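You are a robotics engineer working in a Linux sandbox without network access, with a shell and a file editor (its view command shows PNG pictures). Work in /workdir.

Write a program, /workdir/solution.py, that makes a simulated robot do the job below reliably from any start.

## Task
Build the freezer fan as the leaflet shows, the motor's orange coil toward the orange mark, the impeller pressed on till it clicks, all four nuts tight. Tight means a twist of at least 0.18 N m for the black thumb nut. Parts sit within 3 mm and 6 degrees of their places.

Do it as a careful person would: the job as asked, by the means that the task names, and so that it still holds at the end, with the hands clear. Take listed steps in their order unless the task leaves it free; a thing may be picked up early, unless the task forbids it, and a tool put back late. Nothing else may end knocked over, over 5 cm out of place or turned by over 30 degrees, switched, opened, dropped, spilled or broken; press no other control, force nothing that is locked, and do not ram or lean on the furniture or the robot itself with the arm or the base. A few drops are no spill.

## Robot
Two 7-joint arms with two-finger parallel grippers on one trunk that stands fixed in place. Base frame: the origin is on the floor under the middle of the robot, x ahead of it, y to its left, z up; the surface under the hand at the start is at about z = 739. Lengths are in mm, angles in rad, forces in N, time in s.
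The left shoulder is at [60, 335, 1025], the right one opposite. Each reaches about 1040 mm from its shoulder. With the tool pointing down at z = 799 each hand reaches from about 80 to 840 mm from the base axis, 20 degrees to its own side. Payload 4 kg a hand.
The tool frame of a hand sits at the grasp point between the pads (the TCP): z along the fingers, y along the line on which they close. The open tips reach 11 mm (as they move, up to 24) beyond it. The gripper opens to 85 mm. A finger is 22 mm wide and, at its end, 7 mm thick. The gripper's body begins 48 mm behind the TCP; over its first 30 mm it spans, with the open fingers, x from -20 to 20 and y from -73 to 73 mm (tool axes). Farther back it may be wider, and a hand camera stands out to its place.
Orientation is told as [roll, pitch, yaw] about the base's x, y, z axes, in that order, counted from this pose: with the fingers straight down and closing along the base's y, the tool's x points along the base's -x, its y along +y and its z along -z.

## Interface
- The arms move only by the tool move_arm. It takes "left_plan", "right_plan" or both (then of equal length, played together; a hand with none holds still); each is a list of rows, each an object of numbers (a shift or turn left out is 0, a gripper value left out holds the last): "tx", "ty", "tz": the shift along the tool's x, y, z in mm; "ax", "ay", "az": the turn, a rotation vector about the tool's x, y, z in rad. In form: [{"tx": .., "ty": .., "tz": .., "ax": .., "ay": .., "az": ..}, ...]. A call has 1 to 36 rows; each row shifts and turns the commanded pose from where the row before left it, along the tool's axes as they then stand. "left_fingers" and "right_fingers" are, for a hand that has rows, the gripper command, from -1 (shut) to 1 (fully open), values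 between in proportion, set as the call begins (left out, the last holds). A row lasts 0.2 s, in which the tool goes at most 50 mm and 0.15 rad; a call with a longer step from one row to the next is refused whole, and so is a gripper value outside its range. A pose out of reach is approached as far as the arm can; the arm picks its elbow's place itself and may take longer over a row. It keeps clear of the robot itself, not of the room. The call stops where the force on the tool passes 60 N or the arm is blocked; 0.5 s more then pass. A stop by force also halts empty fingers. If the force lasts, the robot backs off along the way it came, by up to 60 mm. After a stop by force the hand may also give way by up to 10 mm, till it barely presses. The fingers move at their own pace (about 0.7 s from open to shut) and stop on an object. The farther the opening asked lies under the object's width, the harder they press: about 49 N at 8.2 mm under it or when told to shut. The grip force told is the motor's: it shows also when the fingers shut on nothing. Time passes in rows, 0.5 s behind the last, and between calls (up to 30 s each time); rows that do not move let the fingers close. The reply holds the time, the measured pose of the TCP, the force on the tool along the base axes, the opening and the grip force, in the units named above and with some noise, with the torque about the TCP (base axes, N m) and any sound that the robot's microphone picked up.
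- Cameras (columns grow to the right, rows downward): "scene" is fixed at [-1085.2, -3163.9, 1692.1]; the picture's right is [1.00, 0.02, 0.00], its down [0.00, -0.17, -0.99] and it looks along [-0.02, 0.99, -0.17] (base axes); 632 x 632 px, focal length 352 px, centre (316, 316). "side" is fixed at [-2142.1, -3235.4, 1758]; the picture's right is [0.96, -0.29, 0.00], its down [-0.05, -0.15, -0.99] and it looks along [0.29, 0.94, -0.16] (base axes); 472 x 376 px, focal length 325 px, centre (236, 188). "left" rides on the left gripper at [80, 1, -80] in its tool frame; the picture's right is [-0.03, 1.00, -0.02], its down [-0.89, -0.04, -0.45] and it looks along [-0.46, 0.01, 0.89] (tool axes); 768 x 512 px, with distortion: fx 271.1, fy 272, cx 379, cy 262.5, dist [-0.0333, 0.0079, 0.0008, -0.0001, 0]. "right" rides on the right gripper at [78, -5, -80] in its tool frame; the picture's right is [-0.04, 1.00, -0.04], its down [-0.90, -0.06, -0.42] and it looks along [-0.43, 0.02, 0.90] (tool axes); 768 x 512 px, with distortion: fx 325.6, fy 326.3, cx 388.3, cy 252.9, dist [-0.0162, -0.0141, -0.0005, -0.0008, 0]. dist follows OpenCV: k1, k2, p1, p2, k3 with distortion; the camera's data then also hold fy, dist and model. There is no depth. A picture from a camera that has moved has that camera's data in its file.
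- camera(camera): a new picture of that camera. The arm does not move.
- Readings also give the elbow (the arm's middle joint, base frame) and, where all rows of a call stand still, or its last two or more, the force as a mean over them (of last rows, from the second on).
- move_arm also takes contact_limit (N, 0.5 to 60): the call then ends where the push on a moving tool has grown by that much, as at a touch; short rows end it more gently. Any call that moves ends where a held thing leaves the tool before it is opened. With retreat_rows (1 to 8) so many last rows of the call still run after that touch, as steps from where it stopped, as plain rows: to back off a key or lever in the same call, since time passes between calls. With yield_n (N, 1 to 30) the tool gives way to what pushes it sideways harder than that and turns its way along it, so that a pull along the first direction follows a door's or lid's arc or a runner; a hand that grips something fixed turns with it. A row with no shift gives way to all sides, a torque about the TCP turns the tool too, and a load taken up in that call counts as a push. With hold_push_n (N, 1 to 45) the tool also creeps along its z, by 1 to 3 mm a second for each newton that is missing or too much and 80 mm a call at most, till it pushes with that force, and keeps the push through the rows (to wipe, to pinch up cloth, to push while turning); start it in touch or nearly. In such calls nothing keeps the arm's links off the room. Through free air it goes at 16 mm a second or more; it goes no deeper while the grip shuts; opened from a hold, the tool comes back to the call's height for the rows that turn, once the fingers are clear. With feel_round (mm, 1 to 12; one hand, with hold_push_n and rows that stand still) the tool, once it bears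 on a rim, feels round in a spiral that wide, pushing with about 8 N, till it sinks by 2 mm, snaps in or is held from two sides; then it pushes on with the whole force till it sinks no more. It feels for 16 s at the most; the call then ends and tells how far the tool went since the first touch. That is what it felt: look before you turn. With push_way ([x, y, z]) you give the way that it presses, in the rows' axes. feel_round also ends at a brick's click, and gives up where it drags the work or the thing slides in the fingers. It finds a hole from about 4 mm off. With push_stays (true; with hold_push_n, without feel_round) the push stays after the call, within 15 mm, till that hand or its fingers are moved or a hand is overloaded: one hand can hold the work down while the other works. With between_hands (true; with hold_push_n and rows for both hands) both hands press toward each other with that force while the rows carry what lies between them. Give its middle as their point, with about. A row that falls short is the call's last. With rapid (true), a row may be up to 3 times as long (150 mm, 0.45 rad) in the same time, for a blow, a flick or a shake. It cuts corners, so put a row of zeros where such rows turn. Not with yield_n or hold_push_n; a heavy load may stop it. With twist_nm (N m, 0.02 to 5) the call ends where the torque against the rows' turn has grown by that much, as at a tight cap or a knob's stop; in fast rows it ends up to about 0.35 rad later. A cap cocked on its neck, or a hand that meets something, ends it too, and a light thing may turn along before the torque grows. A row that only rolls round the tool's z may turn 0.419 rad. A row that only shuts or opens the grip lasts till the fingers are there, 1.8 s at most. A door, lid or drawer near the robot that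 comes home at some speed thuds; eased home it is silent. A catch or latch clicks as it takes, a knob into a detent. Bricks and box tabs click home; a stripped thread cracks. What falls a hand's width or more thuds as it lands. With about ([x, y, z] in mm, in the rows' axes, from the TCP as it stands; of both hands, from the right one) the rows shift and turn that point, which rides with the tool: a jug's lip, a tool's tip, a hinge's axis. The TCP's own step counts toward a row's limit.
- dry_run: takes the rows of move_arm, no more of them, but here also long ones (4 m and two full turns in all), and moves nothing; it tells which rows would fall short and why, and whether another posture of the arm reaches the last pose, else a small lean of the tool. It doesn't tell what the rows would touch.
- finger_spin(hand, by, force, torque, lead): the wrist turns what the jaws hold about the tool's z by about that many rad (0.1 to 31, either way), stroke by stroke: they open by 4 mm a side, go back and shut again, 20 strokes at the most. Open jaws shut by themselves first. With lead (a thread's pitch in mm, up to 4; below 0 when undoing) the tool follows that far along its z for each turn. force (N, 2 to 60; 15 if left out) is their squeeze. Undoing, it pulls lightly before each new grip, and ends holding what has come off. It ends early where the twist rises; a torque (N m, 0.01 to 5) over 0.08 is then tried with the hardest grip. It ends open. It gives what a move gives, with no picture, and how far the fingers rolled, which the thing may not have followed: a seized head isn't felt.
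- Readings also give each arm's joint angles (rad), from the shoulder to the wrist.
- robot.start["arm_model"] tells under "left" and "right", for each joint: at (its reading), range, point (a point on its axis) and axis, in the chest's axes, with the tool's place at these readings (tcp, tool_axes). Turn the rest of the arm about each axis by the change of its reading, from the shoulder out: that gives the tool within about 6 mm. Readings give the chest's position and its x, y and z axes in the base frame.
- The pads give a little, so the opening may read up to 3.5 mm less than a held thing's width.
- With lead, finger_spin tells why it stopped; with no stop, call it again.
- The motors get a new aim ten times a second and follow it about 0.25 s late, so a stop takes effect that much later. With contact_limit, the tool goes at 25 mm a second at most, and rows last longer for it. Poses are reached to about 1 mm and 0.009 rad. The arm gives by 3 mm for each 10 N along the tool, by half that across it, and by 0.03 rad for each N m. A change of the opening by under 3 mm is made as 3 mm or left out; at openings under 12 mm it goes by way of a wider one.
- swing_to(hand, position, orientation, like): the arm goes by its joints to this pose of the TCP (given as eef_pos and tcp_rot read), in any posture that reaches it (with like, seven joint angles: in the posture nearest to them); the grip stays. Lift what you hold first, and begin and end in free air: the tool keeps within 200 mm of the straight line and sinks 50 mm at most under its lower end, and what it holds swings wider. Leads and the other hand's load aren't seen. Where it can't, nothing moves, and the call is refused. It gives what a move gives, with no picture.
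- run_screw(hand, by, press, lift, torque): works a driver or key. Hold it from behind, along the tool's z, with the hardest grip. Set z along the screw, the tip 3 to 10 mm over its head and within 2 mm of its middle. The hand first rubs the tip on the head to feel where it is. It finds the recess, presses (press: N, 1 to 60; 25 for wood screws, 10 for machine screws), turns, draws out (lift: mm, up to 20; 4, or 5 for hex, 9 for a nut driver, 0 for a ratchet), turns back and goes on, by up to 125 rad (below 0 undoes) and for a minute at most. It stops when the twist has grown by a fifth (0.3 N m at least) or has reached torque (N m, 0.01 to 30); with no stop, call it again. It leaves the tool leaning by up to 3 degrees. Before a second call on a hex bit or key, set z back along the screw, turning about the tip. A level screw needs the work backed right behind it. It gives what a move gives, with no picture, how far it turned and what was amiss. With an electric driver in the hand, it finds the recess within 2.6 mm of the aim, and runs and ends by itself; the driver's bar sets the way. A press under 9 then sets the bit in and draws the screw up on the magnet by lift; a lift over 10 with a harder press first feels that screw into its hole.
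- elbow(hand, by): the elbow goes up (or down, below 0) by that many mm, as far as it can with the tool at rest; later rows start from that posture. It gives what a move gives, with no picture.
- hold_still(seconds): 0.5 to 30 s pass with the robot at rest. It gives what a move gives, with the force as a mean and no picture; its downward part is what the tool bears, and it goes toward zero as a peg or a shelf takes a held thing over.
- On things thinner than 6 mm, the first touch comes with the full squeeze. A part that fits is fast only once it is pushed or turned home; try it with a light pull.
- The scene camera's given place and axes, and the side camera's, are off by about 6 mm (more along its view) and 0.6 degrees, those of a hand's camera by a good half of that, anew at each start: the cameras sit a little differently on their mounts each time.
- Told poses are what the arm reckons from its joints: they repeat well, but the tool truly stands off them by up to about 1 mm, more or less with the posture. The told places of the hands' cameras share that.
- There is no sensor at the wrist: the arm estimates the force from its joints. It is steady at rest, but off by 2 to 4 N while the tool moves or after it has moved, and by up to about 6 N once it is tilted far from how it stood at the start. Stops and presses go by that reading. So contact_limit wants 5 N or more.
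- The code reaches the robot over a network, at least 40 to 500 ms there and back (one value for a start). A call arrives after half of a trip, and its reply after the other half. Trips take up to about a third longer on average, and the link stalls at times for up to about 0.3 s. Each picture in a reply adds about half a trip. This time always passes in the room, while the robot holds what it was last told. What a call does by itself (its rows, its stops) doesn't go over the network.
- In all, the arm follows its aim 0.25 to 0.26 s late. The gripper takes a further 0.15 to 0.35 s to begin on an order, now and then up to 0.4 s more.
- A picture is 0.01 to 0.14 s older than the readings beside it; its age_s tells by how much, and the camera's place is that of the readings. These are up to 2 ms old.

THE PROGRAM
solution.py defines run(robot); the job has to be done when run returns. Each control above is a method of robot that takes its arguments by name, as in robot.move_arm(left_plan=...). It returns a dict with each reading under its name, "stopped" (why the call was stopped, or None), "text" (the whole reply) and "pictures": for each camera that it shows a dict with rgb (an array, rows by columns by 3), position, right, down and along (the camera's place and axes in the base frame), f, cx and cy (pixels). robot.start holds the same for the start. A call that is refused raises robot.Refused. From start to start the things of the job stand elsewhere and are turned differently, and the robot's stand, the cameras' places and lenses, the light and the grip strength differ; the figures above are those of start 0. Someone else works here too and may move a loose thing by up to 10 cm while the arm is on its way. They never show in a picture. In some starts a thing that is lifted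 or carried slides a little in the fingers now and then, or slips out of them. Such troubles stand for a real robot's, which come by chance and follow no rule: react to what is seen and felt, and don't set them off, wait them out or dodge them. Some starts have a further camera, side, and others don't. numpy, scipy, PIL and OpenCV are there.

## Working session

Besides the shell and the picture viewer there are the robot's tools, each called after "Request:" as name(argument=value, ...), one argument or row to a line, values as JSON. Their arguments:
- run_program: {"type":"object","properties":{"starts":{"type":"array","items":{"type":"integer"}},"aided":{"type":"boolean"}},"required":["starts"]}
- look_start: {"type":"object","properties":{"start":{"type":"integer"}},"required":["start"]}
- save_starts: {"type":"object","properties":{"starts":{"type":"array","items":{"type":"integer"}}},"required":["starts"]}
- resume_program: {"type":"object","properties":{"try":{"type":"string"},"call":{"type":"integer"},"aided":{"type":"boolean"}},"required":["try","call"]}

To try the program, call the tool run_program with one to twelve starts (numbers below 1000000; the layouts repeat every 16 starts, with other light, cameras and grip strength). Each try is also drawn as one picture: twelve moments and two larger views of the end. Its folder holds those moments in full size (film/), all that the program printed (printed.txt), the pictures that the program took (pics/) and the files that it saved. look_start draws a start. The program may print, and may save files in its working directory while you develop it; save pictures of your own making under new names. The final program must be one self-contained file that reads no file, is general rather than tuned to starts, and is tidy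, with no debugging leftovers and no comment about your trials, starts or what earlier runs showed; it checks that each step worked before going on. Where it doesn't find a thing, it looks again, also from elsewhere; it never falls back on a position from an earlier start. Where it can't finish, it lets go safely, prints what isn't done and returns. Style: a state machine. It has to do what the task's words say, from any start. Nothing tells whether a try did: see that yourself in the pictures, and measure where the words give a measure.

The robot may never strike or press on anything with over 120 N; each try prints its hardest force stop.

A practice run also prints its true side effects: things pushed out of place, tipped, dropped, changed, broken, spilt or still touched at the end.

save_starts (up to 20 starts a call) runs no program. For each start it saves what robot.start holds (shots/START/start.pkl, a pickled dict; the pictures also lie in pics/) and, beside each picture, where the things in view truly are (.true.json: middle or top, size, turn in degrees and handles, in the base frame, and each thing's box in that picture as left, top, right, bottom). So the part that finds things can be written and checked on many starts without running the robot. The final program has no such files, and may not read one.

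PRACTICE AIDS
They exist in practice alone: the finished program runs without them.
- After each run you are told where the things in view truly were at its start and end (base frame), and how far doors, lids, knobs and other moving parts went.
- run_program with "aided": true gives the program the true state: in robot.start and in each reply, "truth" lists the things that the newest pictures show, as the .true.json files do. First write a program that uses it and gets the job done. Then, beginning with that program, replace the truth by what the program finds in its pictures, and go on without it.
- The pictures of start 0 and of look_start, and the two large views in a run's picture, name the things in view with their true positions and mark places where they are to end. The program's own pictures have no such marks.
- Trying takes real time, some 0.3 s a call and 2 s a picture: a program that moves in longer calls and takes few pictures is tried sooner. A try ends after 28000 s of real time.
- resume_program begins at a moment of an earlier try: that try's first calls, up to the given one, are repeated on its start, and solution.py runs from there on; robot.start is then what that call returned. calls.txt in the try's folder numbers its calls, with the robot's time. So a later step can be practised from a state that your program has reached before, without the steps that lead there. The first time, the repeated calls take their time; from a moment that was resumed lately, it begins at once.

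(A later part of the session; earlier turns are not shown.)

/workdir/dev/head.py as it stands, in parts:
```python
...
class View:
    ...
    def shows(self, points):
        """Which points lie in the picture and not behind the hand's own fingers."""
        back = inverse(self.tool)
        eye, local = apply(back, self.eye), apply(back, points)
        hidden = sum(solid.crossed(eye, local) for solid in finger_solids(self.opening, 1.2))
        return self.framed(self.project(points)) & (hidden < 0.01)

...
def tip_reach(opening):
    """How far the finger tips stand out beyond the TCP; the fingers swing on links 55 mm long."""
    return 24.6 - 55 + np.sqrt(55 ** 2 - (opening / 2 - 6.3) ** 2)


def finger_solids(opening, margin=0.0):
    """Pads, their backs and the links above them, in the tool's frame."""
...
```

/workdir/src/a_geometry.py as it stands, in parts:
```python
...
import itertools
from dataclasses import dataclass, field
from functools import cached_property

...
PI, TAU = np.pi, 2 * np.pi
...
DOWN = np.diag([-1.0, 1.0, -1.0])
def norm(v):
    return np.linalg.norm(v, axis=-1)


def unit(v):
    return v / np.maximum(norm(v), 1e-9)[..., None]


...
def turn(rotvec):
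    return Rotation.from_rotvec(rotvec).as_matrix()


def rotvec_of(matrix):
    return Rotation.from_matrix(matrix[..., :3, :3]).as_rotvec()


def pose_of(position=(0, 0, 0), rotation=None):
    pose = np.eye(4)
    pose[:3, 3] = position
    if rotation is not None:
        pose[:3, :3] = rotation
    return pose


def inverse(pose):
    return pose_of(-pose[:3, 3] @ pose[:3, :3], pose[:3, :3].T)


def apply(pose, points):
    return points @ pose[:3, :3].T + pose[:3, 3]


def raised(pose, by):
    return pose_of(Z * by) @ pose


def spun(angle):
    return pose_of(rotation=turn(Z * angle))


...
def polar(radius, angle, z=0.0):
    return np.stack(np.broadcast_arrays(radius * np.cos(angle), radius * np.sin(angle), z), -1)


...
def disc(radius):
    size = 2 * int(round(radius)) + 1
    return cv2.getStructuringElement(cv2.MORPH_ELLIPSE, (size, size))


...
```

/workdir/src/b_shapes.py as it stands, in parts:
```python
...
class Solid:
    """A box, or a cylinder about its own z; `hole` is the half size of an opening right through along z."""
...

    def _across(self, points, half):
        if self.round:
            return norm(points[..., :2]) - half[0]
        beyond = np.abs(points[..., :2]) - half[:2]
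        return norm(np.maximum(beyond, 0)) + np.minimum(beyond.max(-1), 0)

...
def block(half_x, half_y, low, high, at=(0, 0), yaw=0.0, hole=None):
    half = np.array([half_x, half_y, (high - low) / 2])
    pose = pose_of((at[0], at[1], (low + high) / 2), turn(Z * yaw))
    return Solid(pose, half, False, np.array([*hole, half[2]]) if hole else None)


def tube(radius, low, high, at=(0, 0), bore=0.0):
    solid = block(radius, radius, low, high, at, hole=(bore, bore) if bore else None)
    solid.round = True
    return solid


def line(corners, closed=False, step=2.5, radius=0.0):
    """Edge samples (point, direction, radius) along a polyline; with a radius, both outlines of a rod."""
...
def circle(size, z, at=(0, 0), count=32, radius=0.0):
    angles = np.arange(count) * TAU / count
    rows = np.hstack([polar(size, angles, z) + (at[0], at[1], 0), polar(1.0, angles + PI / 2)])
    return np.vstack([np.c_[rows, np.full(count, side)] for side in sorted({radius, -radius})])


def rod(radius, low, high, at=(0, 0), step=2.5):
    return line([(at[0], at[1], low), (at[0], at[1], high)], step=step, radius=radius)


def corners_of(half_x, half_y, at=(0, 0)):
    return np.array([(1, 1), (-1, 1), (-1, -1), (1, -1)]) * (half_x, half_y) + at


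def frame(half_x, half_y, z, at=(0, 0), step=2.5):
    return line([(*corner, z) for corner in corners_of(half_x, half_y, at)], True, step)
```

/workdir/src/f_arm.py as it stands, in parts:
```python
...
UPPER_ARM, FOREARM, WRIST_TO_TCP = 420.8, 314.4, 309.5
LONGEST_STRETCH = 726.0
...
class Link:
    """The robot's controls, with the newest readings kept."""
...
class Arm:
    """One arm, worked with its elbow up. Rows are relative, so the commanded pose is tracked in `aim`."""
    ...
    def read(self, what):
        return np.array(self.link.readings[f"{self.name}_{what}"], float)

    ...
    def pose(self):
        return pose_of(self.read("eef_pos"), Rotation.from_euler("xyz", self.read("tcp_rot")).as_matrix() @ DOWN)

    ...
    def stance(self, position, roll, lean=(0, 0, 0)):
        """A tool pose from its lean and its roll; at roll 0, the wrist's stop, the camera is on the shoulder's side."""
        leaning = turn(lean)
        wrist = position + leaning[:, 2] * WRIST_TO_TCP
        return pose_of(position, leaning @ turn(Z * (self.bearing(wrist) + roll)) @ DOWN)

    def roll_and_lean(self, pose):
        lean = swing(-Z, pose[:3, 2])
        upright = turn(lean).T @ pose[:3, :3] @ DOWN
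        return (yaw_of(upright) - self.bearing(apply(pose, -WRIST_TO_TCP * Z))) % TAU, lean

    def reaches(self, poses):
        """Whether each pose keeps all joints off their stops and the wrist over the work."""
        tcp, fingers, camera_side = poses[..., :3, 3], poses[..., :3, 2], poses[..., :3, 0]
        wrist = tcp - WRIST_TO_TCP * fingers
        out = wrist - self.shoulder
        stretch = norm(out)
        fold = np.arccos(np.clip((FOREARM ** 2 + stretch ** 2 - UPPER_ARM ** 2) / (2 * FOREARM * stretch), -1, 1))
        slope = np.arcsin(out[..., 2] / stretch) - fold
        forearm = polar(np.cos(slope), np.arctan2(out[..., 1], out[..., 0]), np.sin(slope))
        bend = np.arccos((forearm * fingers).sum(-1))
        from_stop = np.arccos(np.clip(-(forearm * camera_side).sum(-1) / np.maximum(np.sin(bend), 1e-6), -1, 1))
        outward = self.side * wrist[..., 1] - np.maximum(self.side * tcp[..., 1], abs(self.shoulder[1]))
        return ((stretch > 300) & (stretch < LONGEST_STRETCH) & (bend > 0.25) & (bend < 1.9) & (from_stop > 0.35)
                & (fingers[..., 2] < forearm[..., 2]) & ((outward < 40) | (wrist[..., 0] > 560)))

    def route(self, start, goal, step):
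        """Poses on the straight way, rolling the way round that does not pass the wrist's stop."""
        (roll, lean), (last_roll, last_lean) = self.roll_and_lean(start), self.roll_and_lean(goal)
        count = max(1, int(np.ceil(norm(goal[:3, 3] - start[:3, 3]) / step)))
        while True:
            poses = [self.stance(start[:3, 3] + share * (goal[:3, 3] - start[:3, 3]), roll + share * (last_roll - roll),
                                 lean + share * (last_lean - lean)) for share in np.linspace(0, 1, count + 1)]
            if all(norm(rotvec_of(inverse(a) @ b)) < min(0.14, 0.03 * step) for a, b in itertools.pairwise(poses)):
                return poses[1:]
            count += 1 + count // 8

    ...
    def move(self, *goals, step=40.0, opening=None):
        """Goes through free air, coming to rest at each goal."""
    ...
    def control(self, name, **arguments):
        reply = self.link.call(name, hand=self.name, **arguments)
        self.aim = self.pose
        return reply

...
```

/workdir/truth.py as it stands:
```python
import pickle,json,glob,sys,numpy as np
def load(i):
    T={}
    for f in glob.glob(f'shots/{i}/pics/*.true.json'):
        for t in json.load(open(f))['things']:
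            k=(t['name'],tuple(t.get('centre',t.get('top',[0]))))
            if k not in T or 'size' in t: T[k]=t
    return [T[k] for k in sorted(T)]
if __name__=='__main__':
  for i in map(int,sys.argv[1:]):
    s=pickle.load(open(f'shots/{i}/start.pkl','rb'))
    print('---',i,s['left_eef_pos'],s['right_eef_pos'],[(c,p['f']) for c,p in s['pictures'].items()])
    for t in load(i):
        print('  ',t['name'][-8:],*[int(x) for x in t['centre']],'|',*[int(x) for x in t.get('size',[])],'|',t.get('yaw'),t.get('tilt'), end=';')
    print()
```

```bash
cd /workdir && python3 - <<'EOF'
s=open('src/b_shapes.py').read()
s=s.replace('''    def _across(self, points, half):''','''    def sized(self, scale):
        return Solid(pose_of(self.pose[:3, 3] * scale, self.pose[:3, :3]), self.half * scale, self.round,
                     None if self.hole is None else self.hole * scale)

    def grown(self, by):
        return Solid(self.pose, np.maximum(self.half + by, 0.1), self.round,
                     None if self.hole is None else self.hole + (-by, -by, by))

    def _across(self, points, half):''')
open('src/b_shapes.py','w').write(s)
s=open('src/a_geometry.py').read()
s=s.replace("from dataclasses import dataclass, field\nfrom functools import cached_property","from dataclasses import dataclass, field, replace\nfrom functools import cache, cached_property")
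open('src/a_geometry.py','w').write(s)
EOF
cat > src/d_parts.py <<'EOF'
# ------------------------------------------------------------------------------------------- parts

ROUND = 24
STUDS = corners_of(62, 62)
DIAGONALS = PI / 4 + np.arange(4) * PI / 2
PLATE_TOP, STUD_TOP, SHAFT_TOP = 6.8, 114.2, 67.0


@dataclass(eq=False)
class Model:
    """A kind of part, with z up from its foot. All parts of a kit share one scale, which is measured."""
    name: str
    colour: str
    painted: list  # the solids that have that colour
    plain: list  # its other solids
    edges: list
    pinches: list  # where it can be gripped: middle, closing axis, width and reluctance
    fold: int = ROUND  # so many turns about z leave it alike
    two_sided: bool = False
    rests: tuple = ()  # turns onto the other faces that it can lie on
    scale: float = 1.0

    def sized(self, scale):
        by = scale / self.scale
        return replace(self, scale=scale, painted=[solid.sized(by) for solid in self.painted],
                       plain=[solid.sized(by) for solid in self.plain],
                       edges=[rows * (by, by, by, 1, 1, 1, by) for rows in self.edges],
                       pinches=[(np.multiply(at, by), axis, width * by, cost) for at, axis, width, cost in self.pinches])

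    @property
    def solids(self):
        return self.painted + self.plain

    @cached_property
    def rows(self):
        return np.vstack(self.edges)

    @cached_property
    def cloud(self):
        return np.vstack([solid.cloud(2.0) for solid in self.solids])

    @cached_property
    def probes(self):
        """Points a little under the coloured surface."""
        points = np.vstack([solid.grown(-1.8).cloud(3.0) for solid in self.painted])
        return np.random.default_rng(0).permutation(points)[:300]

    @cached_property
    def turns(self):
        return np.array([spun(TAU * k / self.fold) for k in range(self.fold)])

    @cached_property
    def radius(self):
        return norm(self.cloud - self.probes.mean(0)).max()


def plate_model():
    ribs = [(1.5, 12.6, (33, 0)), (1.5, 12.6, (-33, 0)), (15.6, 1.5, (0, 27.1)), (15.6, 1.5, (0, -27.1))]
    return Model("base plate", "orange", [block(20, 8, PLATE_TOP, PLATE_TOP + 0.2, (0, -66))],
                 [block(79, 79, 2.5, PLATE_TOP), *(tube(3, PLATE_TOP, STUD_TOP, at) for at in STUDS),
                  *(block(x, y, PLATE_TOP, 10, at) for x, y, at in ribs)],
                 [frame(79, 79, PLATE_TOP, step=4), frame(20, 8, PLATE_TOP, (0, -66)),
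                  *(rod(3, PLATE_TOP, STUD_TOP - 1, at, 4) for at in STUDS),
                  *(circle(2.8, STUD_TOP - 0.7, at, 8) for at in STUDS)], [], fold=1)


def cushion_model():
    walls = [((0, side * 22.2, 10), Y, 5, 0.0) for side in (1, -1)] + [((side * 28.2, 0, 10), X, 5, 0.3) for side in (1, -1)]
    return Model("cushion", "green", [block(30.7, 24.7, 0, 4), block(30.7, 24.7, 4, 14, hole=(25.7, 19.7))], [],
                 [frame(30.7, 24.7, 0), frame(30.7, 24.7, 14), frame(25.7, 19.7, 14), frame(25.7, 19.7, 4),
                  *(rod(0, 0, 14, at) for at in corners_of(30.7, 24.7))], walls, fold=2)


def motor_model():
    coil = line([(-11.6, -31.8, 12.4), (11.6, -31.8, 12.4), (11.6, -31.8, 27.9), (-11.6, -31.8, 27.9)], True, radius=4.1)
    return Model("motor", "orange", [block(15.2, 8.2, 8.8, 31.5, (0, -27.2))],
                 [block(24.9, 18.9, 0, 31.8), tube(11, 31.8, 37), tube(3, 37, SHAFT_TOP)],
                 [frame(24.9, 18.9, 0), frame(24.9, 18.9, 31.8), *(rod(0, 0, 31.8, at) for at in corners_of(24.9, 18.9)),
                  circle(11, 36), rod(3, 40, SHAFT_TOP - 1), circle(2.7, SHAFT_TOP - 1, count=8), coil],
                 [((0, 0, 24), X, 50, 0.0), ((0, -8.5, 20), Y, 55, 3.0)], fold=1, rests=(Y * PI / 2, -Y * PI / 2, -X * PI / 2))


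def ring_model():
    return Model("drip ring", "orange", [tube(14.9, 0, 10, bore=3.6)], [],
                 [circle(14.9, 0), circle(14.9, 10), circle(4.3, 10, count=16), rod(14.9, 0, 10)],
                 [((0, 0, z), X, 30, 0.0) for z in (4, 6)] + [((8, 0, 5), Z, 10, 1.0)], two_sided=True, rests=(Y * PI / 2,))


def impeller_model():
    blade = np.array([(13.2, 4.3, 18.6), (27.3, 13.0, 18.5), (40.6, 21.9, 18.7), (48.5, 19.1, 18.7), (51.4, 8.5, 13.6),
                      (51.9, -4.0, 7.9), (49.8, -14.9, 2.8), (41.4, -20.1, 2.8), (26.0, -14.4, 2.9), (12.2, -6.4, 2.9)])
    places = [spun(TAU * k / 5) for k in range(5)]
    vanes = [Solid(place @ pose_of((x, 0, 10.4), turn(X * pitch)), np.array([length, width, 0.8]))
             for place in places for x, length, width, pitch in ((20, 7, 12, 0.68), (33, 6, 18, 0.44), (45, 6, 20, 0.39))]
    return Model("impeller", "white", [tube(14, 0, 28.6), *vanes], [],
                 [circle(13.6, 28.2, count=48), rod(14, 20, 27.6), *(line(apply(place, blade)) for place in places)],
                 [((0, 0, z), X, 28, 0.0) for z in (24.5, 26.5)], fold=5)


def spacer_model():
    return Model("spacer", "white", [tube(9.8, 0, 50, bore=3.8)], [],
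                 [circle(9.8, 0, count=24), circle(9.8, 50, count=24), circle(4.85, 0, count=16), circle(4.85, 50, count=16),
                  rod(9.8, 0, 50)],
                 [((0, 0, z), X, 19.6, 0.0) for z in (4, 12, 25, 38, 46)] + [((x, 0, 25), Z, 50, 1.0) for x in (0, 5)],
                 two_sided=True, rests=(Y * PI / 2,))


def shroud_model():
    bosses = [rows for at in STUDS for rows in (circle(8.9, 0, at, 20), circle(8.9, 36.8, at, 20), rod(8.9, 0, 36.8, at),
                                                circle(5, 36.8, at, 12))]
    return Model("shroud", "black", [tube(59.8, 0, 36.8, bore=55.8), *(tube(8.9, 0, 36.8, at, 3.8) for at in STUDS)],
                 [block(10.5, 2.7, 0, 28.4, polar(69.5, angle), angle) for angle in DIAGONALS],
                 [*(circle(size, z, count=80) for size in (55.8, 59.8) for z in (0, 36.8)), *bosses],
                 [((57.8, 0, 31), X, 4.8, 0.0)], fold=4)


def guard_model():
    eyes = [rows for at in STUDS for rows in (circle(8.8, 2.9, at, 24), circle(3.7, 2.9, at, 12))]
    return Model("guard", "wiry", [tube(58, 0, 0.1)],
                 [tube(11.6, 0, 16), *(tube(8.8, 0, 2.9, at, 3.7) for at in STUDS),
                  *(tube(size + 0.3, 3.2, 5, bore=size - 0.3) for size in (24, 36, 48, 59.3))],
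                 [*(circle(size, 4.1, count=round(size), radius=1.25) for size in (23.9, 36, 48, 59.3)), *eyes,
                  *(line(polar(np.array([15, 77]), angle, 1.2), step=5, radius=1.25) for angle in DIAGONALS),
                  circle(11, 15.6), rod(11.5, 2, 15)],
                 [((0, 0, z), X, 23.4, 0.0) for z in (11, 13)], fold=4)


def nut_model():
    return Model("nut", "black", [tube(13.3, 3.5, 14.9, bore=3.2)], [tube(8, 0, 3.5, bore=3.2)],
                 [circle(13.3, 3.5), circle(13.3, 14.9), rod(13.3, 3.5, 14.9), circle(3.2, 14.9, count=12),
                  circle(8, 0, count=20)],
                 [((0, 0, z), X, 26.4, 0.0) for z in (7, 9, 11)] + [((0, 0, 7.4), Z, 14.9, 1.0)], rests=(Y * PI / 2, Y * PI))


@dataclass(eq=False)
class Part:
    model: Model
    pose: np.ndarray

    @property
    def middle(self):
        return apply(self.pose, Z * self.model.probes[:, 2].mean())

    @property
    def cloud(self):
        return apply(self.pose, self.model.cloud)

    def crossed(self, eye, points, solids=None):
        back = inverse(self.pose)
        eye, points = apply(back, eye), apply(back, points)
        return sum((solid.crossed(eye, points) for solid in (self.model.solids if solids is None else solids)),
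                   np.zeros(len(points)))

    def outline(self, eye, outset=1.0):
        """Points of its edges as seen from the eye, and their directions."""
        rows = self.model.rows
        points, along = apply(self.pose, rows[:, :3]), rows[:, 3:6] @ self.pose[:3, :3].T
        return points + outset * rows[:, 6:] * unit(np.cross(along, points - eye)), along

    def visible(self, view, others=()):
        points = self.outline(view.eye, 1.04)[0]
        hidden = sum(part.crossed(view.eye, points) for part in (self, *others))
        return view.shows(points) & (hidden < 1.2)


EOF
cat > src/h_space.py <<'EOF'
# ------------------------------------------------------------------------------------- free space


@dataclass
class Grid:
    """Square cells over the ground that the arms can reach; rows run along y, columns along x."""
    cell: float
    low: tuple = (150.0, -760.0)
    high: tuple = (1150.0, 760.0)

    @property
    def shape(self):
        return tuple(np.ceil(np.subtract(self.high, self.low)[::-1] / self.cell).astype(int))

    def points(self, z):
        rows, columns = np.indices(self.shape)
        return np.dstack([columns * self.cell + self.low[0], rows * self.cell + self.low[1], np.full(self.shape, z)])

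    def index(self, points):
        return tuple(np.clip(((points[..., axis] - self.low[axis]) / self.cell + 0.5).astype(np.int32), 0, size - 1)
                     for axis, size in zip((1, 0), self.shape))


class Terrain:
    """The height of whatever stands on the bench. What keeps above it can also come and go straight up."""
    grid = Grid(1.5)

    def __init__(self, floor, clouds):
        self.maps = {0: np.full(self.grid.shape, floor, np.float32)}
        for cloud in clouds:
            np.maximum.at(self.maps[0], self.grid.index(cloud), cloud[:, 2].astype(np.float32))

    def widened(self, margin):
        if margin not in self.maps:
            step = min(margin, 6)
            self.maps[margin] = cv2.dilate(self.widened(margin - step), disc(step / self.grid.cell))
        return self.maps[margin]

    def depth(self, poses, cloud, margin):
        """For each pose, how far the cloud dips into the terrain when that is widened by the margin."""
        heights, depths = self.widened(margin), [np.zeros(0)]
        cloud = np.c_[cloud, np.ones(len(cloud))].astype(np.float32)
        for first in range(0, len(poses), 200):
            points = cloud @ np.asarray(poses[first:first + 200], np.float32)[:, :3].transpose(0, 2, 1)
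            depths.append((heights[self.grid.index(points)] - points[..., 2]).max(1))
        return np.concatenate(depths)


@cache
def hand_cloud(opening):
    """Points on the fingers, the gripper's body, the cameras and the wrist, in the tool's frame."""
    solids = [*finger_solids(opening), block(16, 18, -100, -66, (80, 0)), block(30, 10, -140, -85, (60, 0)),
              block(45, 48, -185, -130, (35, 0)), tube(48, -WRIST_TO_TCP - 40, -150)]
    return np.vstack([solid.cloud(4.0) if solid.pose[2, 3] > tip_reach(opening) - 30 else
                      solid.grown(2.0).cloud(7.0 if solid.pose[2, 3] > -100 else 20.0) for solid in solids])


def at_height(pose, z):
    return raised(pose, z - pose[2, 3])


def travel(arm, goal, terrain, load=None, opening=None):
    """Goes up, over all that is in the way with room to spare, and down to the goal."""
    clouds = [hand_cloud(round(width)) for width in {arm.opening, opening or arm.opening}]
    cloud = np.vstack(clouds + ([load.cloud[::3]] if load else []))
    start = arm.aim
    across = [at_height(start, 0), *arm.route(at_height(start, 0), at_height(goal, 0), 12.0)]
    level = terrain.depth(across, cloud, 18).max() + 22
    goals = [at_height(pose, level) for pose in (start, goal) if pose[2, 3] < level - 1] + [goal]
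    arm.move(*goals, step=25.0 if load else 45.0, opening=opening)


LEANS = [np.zeros(3)] + [polar(size, angle) for size in (0.22, 0.45, 0.7) for angle in np.arange(10) * TAU / 10]
SIGHT = turn(-Y * 0.38) @ Z


def outlook(arm, target, distance, terrain, earlier=(), load=None):
    """A free pose that shows the target clear of the fingers, from another side than the earlier views."""
    poses = np.array([arm.stance(target, roll, lean) for roll in np.linspace(0.8, TAU - 0.8, 13) for lean in LEANS])
    sights = poses[:, :3, :3] @ SIGHT
    poses[:, :3, 3] = target - distance * sights - poses[:, :3, :3] @ arm.mount[:3, 3]
    cloud = np.vstack([hand_cloud(round(arm.opening))[::2]] + ([load.cloud[::5]] if load else []))
    free = arm.reaches(poses) & arm.reaches(pose_of(Z * 25) @ poses) & (terrain.depth(poses, cloud, 18) < -15)
    if not free.any():
        return outlook(arm, target, distance + 50, terrain, earlier, load) if distance < 450 else None
    slant = np.arccos(-sights[:, 2])
    cost = (3 * np.maximum(slant - 0.5, 0) + 0.3 * np.arccos(-poses[:, 2, 2].clip(-1, 1))
            + 0.15 * norm(rotvec_of(inverse(arm.aim) @ poses)) + norm(poses[:, :3, 3] - arm.aim[:3, 3]) / 1500)
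    if earlier:
        apart = np.min([norm(sights - unit(target - view.eye)) for view in earlier], 0)
        cost -= 2.5 * np.minimum(apart, 0.75)
    return poses[np.where(free, cost, np.inf).argmin()]


EOF
python3 - <<'EOF'
s=open('/workdir/src/f_arm.py').read()
a=s.index('    def reaches(self, poses):'); b=s.index('    def route(')
s=s[:a]+'''    def posture(self, poses):
        """For each pose: the wrist's stretch from the shoulder, its bend and twist, and where the elbow will be."""
        fingers, camera_side = poses[..., :3, 2], poses[..., :3, 0]
        out = poses[..., :3, 3] - WRIST_TO_TCP * fingers - self.shoulder
        stretch, leftward = norm(out), unit(np.cross(Z, out))
        along = (UPPER_ARM ** 2 - FOREARM ** 2 + stretch[..., None] ** 2) / (2 * stretch[..., None])
        arch, upward = np.sqrt(np.maximum(UPPER_ARM ** 2 - along ** 2, 0)), np.cross(unit(out), leftward)
        forearm = unit(out - along * unit(out) - arch * upward)
        bend = np.arccos((forearm * fingers).sum(-1)) * np.sign(forearm[..., 2] - fingers[..., 2])
        twist = np.arctan2((np.cross(camera_side, forearm) * fingers).sum(-1), (forearm * camera_side).sum(-1))
        swivel = (-0.73 * np.sign(twist) * np.maximum(np.abs(twist) - 1.3, 0))[..., None]
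        elbow = self.shoulder + along * unit(out) + arch * (np.cos(swivel) * upward + np.sin(swivel) * leftward)
        return stretch, bend, twist, elbow

    def reaches(self, poses):
        """Whether each pose keeps the joints off their stops and the arm out of the unseen room at its side."""
        stretch, bend, twist, elbow = self.posture(poses)
        wrist = poses[..., :3, 3] - WRIST_TO_TCP * poses[..., :3, 2]
        inside = [self.side * (point[..., 1] - self.shoulder[1]) < room + 1.5 * np.maximum(point[..., 0] - 440, 0)
                  for point, room in ((elbow, 70), (wrist, 60), (poses[..., :3, 3] + 80 * poses[..., :3, 0], 100))]
        return ((stretch > 300) & (stretch < LONGEST_STRETCH) & (bend > 0.25) & (bend < 1.9) & (np.abs(twist) < 2.75)
                & np.all(inside, 0))

'''+s[b:]
open('/workdir/src/f_arm.py','w').write(s)
EOF
python3 - <<'EOF'
import sys; sys.path.insert(0,'/workdir')
import truth,os
os.chdir('/workdir')
for i in range(16):
    T=truth.load(i)
    print(i,[(t['name'][-12:],[int(x) for x in t['centre'][:2]],t.get('pivot')) for t in T if ('centre' in t) and (('door' in t['name'] and t['centre'][1]>0) or (t['centre'][1]>340 and 'board' not in t['name'] and t['centre'][0]>300) or (t['centre'][1]<-500 and 'board' not in t['name'] and t['centre'][0]>300))])
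EOF
```

```text
0 [('fan guard', [676, -545], None)]
1 [('drip ring', [417, 364], None)]
2 [('drip ring', [579, 410], None), ('fan motor', [532, 481], None), ('fan spacer', [479, 486], None), ('fan spacer', [586, 464], None), ('fan spacer', [685, 469], None), ('fan spacer', [718, 412], None)]
3 [('fan spacer', [437, 354], None), ('fan spacer', [699, 385], None)]
4 [('d first door', [223, 509], [409.0, 496.0, 8.0])]
5 [('drip ring', [428, 425], None), ('fan motor', [376, 389], None), ('fan spacer', [473, 430], None), ('fan spacer', [571, 372], None), ('fan spacer', [671, 365], None)]
6 [('d first door', [171, 552], [357.0, 563.0, 7.0]), ('drip ring', [551, 363], None), ('fan spacer', [605, 382], None), ('fan spacer', [688, 453], None), ('fan spacer', [734, 432], None), ('fan spacer', [739, 341], None)]
7 [('drip ring', [568, 400], None), ('fan motor', [619, 436], None), ('fan spacer', [426, 402], None), ('fan spacer', [437, 439], None), ('fan spacer', [525, 341], None), ('fan spacer', [688, 417], None)]
8 [('d first door', [315, 558], [500.0, 527.0, -9.0]), ('drip ring', [599, 342], None)]
9 [('d first door', [206, 556], [391.0, 534.0, -9.0]), ('drip ring', [546, 363], None), ('fan spacer', [685, 342], None)]
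10 [('drip ring', [714, 368], None), ('fan motor', [564, 353], None), ('fan spacer', [476, 435], None), ('fan spacer', [669, 420], None), ('fan spacer', [672, 377], None)]
11 [('d first door', [211, 651], [397.0, 654.0, -4.0]), ('drip ring', [639, 419], None), ('fan motor', [515, 367], None), ('fan spacer', [564, 378], None), ('fan spacer', [593, 475], None), ('fan spacer', [687, 481], None), ('fan spacer', [744, 442], None)]
12 [('drip ring', [575, 423], None), ('fan spacer', [465, 386], None), ('fan spacer', [614, 429], None), ('fan spacer', [694, 389], None)]
13 [('ck thumb nut', [637, 446], None), ('fan spacer', [379, 451], None), ('fan spacer', [430, 381], None)]
14 [('fan spacer', [573, 342], None)]
15 [('drip ring', [389, 430], None), ('fan spacer', [529, 370], None), ('otor cushion', [434, 348], None)]
```

```bash
cd /workdir && cat > dev/collect.py <<'EOF'
import pickle
def run(robot):
    L=Link(robot); l,r=Arm(L,'left'),Arm(L,'right'); META=[]; T={}
    def note():
        for t in L.readings.get('truth',[]):
            if 'centre' in t: T[(t['name'],tuple(np.round(np.array(t['centre'])/3)))]=t
    note()
    def look(a,tag):
        v=a.look(); note(); META.append(dict(hand=a.name,tag=tag,pose=v.pose,tool=v.tool,opening=v.opening,elbow=a.read('elbow'),q=a.read('joint angles'),aim=a.aim,truth=L.readings.get('truth')))
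        pickle.dump((META,list(T.values())),open('meta.pkl','wb')); return v
    l.control('swing_to',position=[300,335,1060],orientation=[0,0,PI/2],like=[0,0,0,1.8,0,1.3,1.57])
    r.control('swing_to',position=[400,-335,1060],orientation=[0,0,-PI/2],like=[0,0,0,1.8,0,1.3,1.57])
    print([a.read('joint angles').round(2).tolist() for a in(l,r)])
    home=lambda a:a.stance(np.array([290,a.side*315,1060]),PI)
    for a in(l,r): a.move(home(a))
    for a in(l,r):
        for x,y,ro in((420,300,.9),(600,380,0),(620,130,-1.2),(560,40,1.5),(420,100,2.2),(400,280,2.3)):
            a.move(a.stance(np.array([x,a.side*y,1060]),PI+a.side*ro)); look(a,'high')
        a.move(home(a))
    M={'plate':plate_model(),'cushion':cushion_model(),'fan motor':motor_model(),'ring':ring_model(),'impeller':impeller_model(),'spacer':spacer_model(),'shroud':shroud_model(),'fan guard':guard_model(),'nut':nut_model()}
    things=[(k,t) for t in T.values() for k in M if t['name'].endswith(k)]
    plate=[t for k,t in things if k=='plate'][0]; z=plate['foot_top_z'][0]
    clouds=[block(t['size'][0]/2,t['size'][1]/2,t['foot_top_z'][1]-1,t['foot_top_z'][1],t['centre'],np.radians(t['yaw'])).cloud(4) for k,t in things]
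    lf=[t for t in T.values() if 'leaflet' in t['name']][0]
    u,w=np.meshgrid(np.linspace(-.5,.5,120),np.linspace(-.5,.5,80)); ya=np.radians(lf['yaw']); ax=polar(1.,ya); bk=polar(1.,ya+PI/2); bk*=np.sign(bk[0])
    clouds.append(np.array(lf['centre'])+u.reshape(-1,1)*ax*lf['size'][0]+w.reshape(-1,1)*(bk*lf['size'][1]+Z*lf['size'][2])+Z*20)
    ter=Terrain(z+12,clouds)
    def views(a,tg,d,n,tag):
        vs=[]
        for i in range(n):
            p=outlook(a,np.array(tg,float),d,ter,vs)
            if p is None: print('no outlook',tag,tg); return
            try: travel(a,p,ter)
            except Setback as e: print(tag,e,p[:3,3].round(),np.round(a.posture(p)[:3],2))
            vs.append(look(a,tag))
    for a in(l,r):
        for x,y in((430,400),(600,400),(770,400),(770,210),(600,210),(430,210),(430,20),(600,20),(770,20)): views(a,(x,a.side*y-(80 if a is r else 0),z+15),300,1,'low')
        views(a,(*plate['centre'][:2],z+30),250,6,'plate')
        for k,t in sorted(things,key=lambda q:q[1]['centre'][0]):
            if k!='plate' and a.side*(t['centre'][1]-plate['centre'][1])>0: views(a,t['centre'],200 if t['size'][0]>90 else 165,3,(k,tuple(t['centre'])))
        travel(a,home(a),ter)
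    print(len(things),len(META))
EOF
cat src/a_geometry.py src/b_shapes.py src/c_view.py src/d_parts.py src/f_arm.py src/h_space.py dev/collect.py > solution.py
cat > /tmp/t.py <<'EOF'
import pickle,time
exec(open('/workdir/solution.py').read())
class R: start=pickle.load(open('/workdir/shots/0/start.pkl','rb'))
L=Link(R); l,r=Arm(L,'left'),Arm(L,'right')
np.set_printoptions(precision=2,suppress=True)
p=pose_of((521.6,-189.8,865.2),turn(Z*1.747)@DOWN); print(r.posture(p),'want elbow 272,-191,1361', r.reaches(p))
t=time.time(); ter=Terrain(750,[apply(pose_of((600,0,739)),plate_model().cloud)]); print(time.time()-t,len(hand_cloud(85)))
for tg in((430,400,750),(770,20,750),(850,200,750)):
    t=time.time(); p=outlook(l,np.array(tg,float),165,ter); print(p[:3,3],l.roll_and_lean(p),time.time()-t)
for f in(cushion_model,motor_model,ring_model,impeller_model,spacer_model,shroud_model,guard_model,nut_model,plate_model):
    m=f().sized(.97); print(m.name,len(m.rows),len(m.cloud),len(m.probes),m.radius)
for x,y,ro in((420,300,.9),(600,380,0),(620,130,-1.2),(560,40,1.5),(420,100,2.2),(400,280,2.3),(290,315,0)):
    p=l.stance(np.array([x,y,1060]),PI+ro); print(l.posture(p),l.reaches(p))
EOF
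python3 /tmp/t.py
```

```text
(np.float64(508.7160406356379), np.float64(0.8991140371746957), np.float64(-1.697281166809897), array([ 267.61, -191.37, 1360.  ])) want elbow 272,-191,1361 True
0.030431747436523438 3232
[444.04 387.92 824.19] (np.float64(5.520156203076891), array([ 0., -0.,  0.])) 0.0721895694732666
[774.24  45.49 821.97] (np.float64(1.1548394986169805), array([-0.18, -0.13,  0.  ])) 0.019181251525878906
[840.4  241.71 813.36] (np.float64(1.1312885420139982), array([-0.36, -0.26,  0.  ])) 0.018941164016723633
cushion 352 2690 300 40.59007484804891
motor 312 3672 288 54.451850916658415
drip ring 88 650 246 15.245055231123306
impeller 294 4780 300 54.20331198332494
spacer 120 1232 300 26.18674466905818
shroud 648 12480 300 96.65638219300588
guard 616 8805 300 94.4637141262161
nut 106 770 220 14.035869834107183
base plate 452 16106 130 175.1472509958817
(np.float64(499.5311601892318), np.float64(1.338670840938808), np.float64(0.9000000000000004), array([ 115.51,  330.05, 1441.83])) True
(np.float64(641.983940609109), np.float64(1.541059279641149), np.float64(-2.3602674332012263e-16), array([ 286.8 ,  354.18, 1378.85])) True
(np.float64(688.7534972687979), np.float64(1.6791324636434892), np.float64(-1.2), array([ 326.59,  237.73, 1335.51])) True
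(np.float64(675.2091379713399), np.float64(1.6323307708779036), np.float64(1.4999999999999993), array([ 279.93,  181.35, 1348.85])) True
(np.float64(551.1182994602882), np.float64(1.3844934533364008), np.float64(2.2), array([ 107.66,  130.22, 1388.97])) True
(np.float64(487.1995279143853), np.float64(1.332485901105489), np.float64(2.3), array([ 117.41,  144.64, 1395.35])) True
(np.float64(414.8124636507442), np.float64(1.3493338498978056), np.float64(-2.418285099701383e-16), array([ -15.51,  342.27, 1438.56])) True
```

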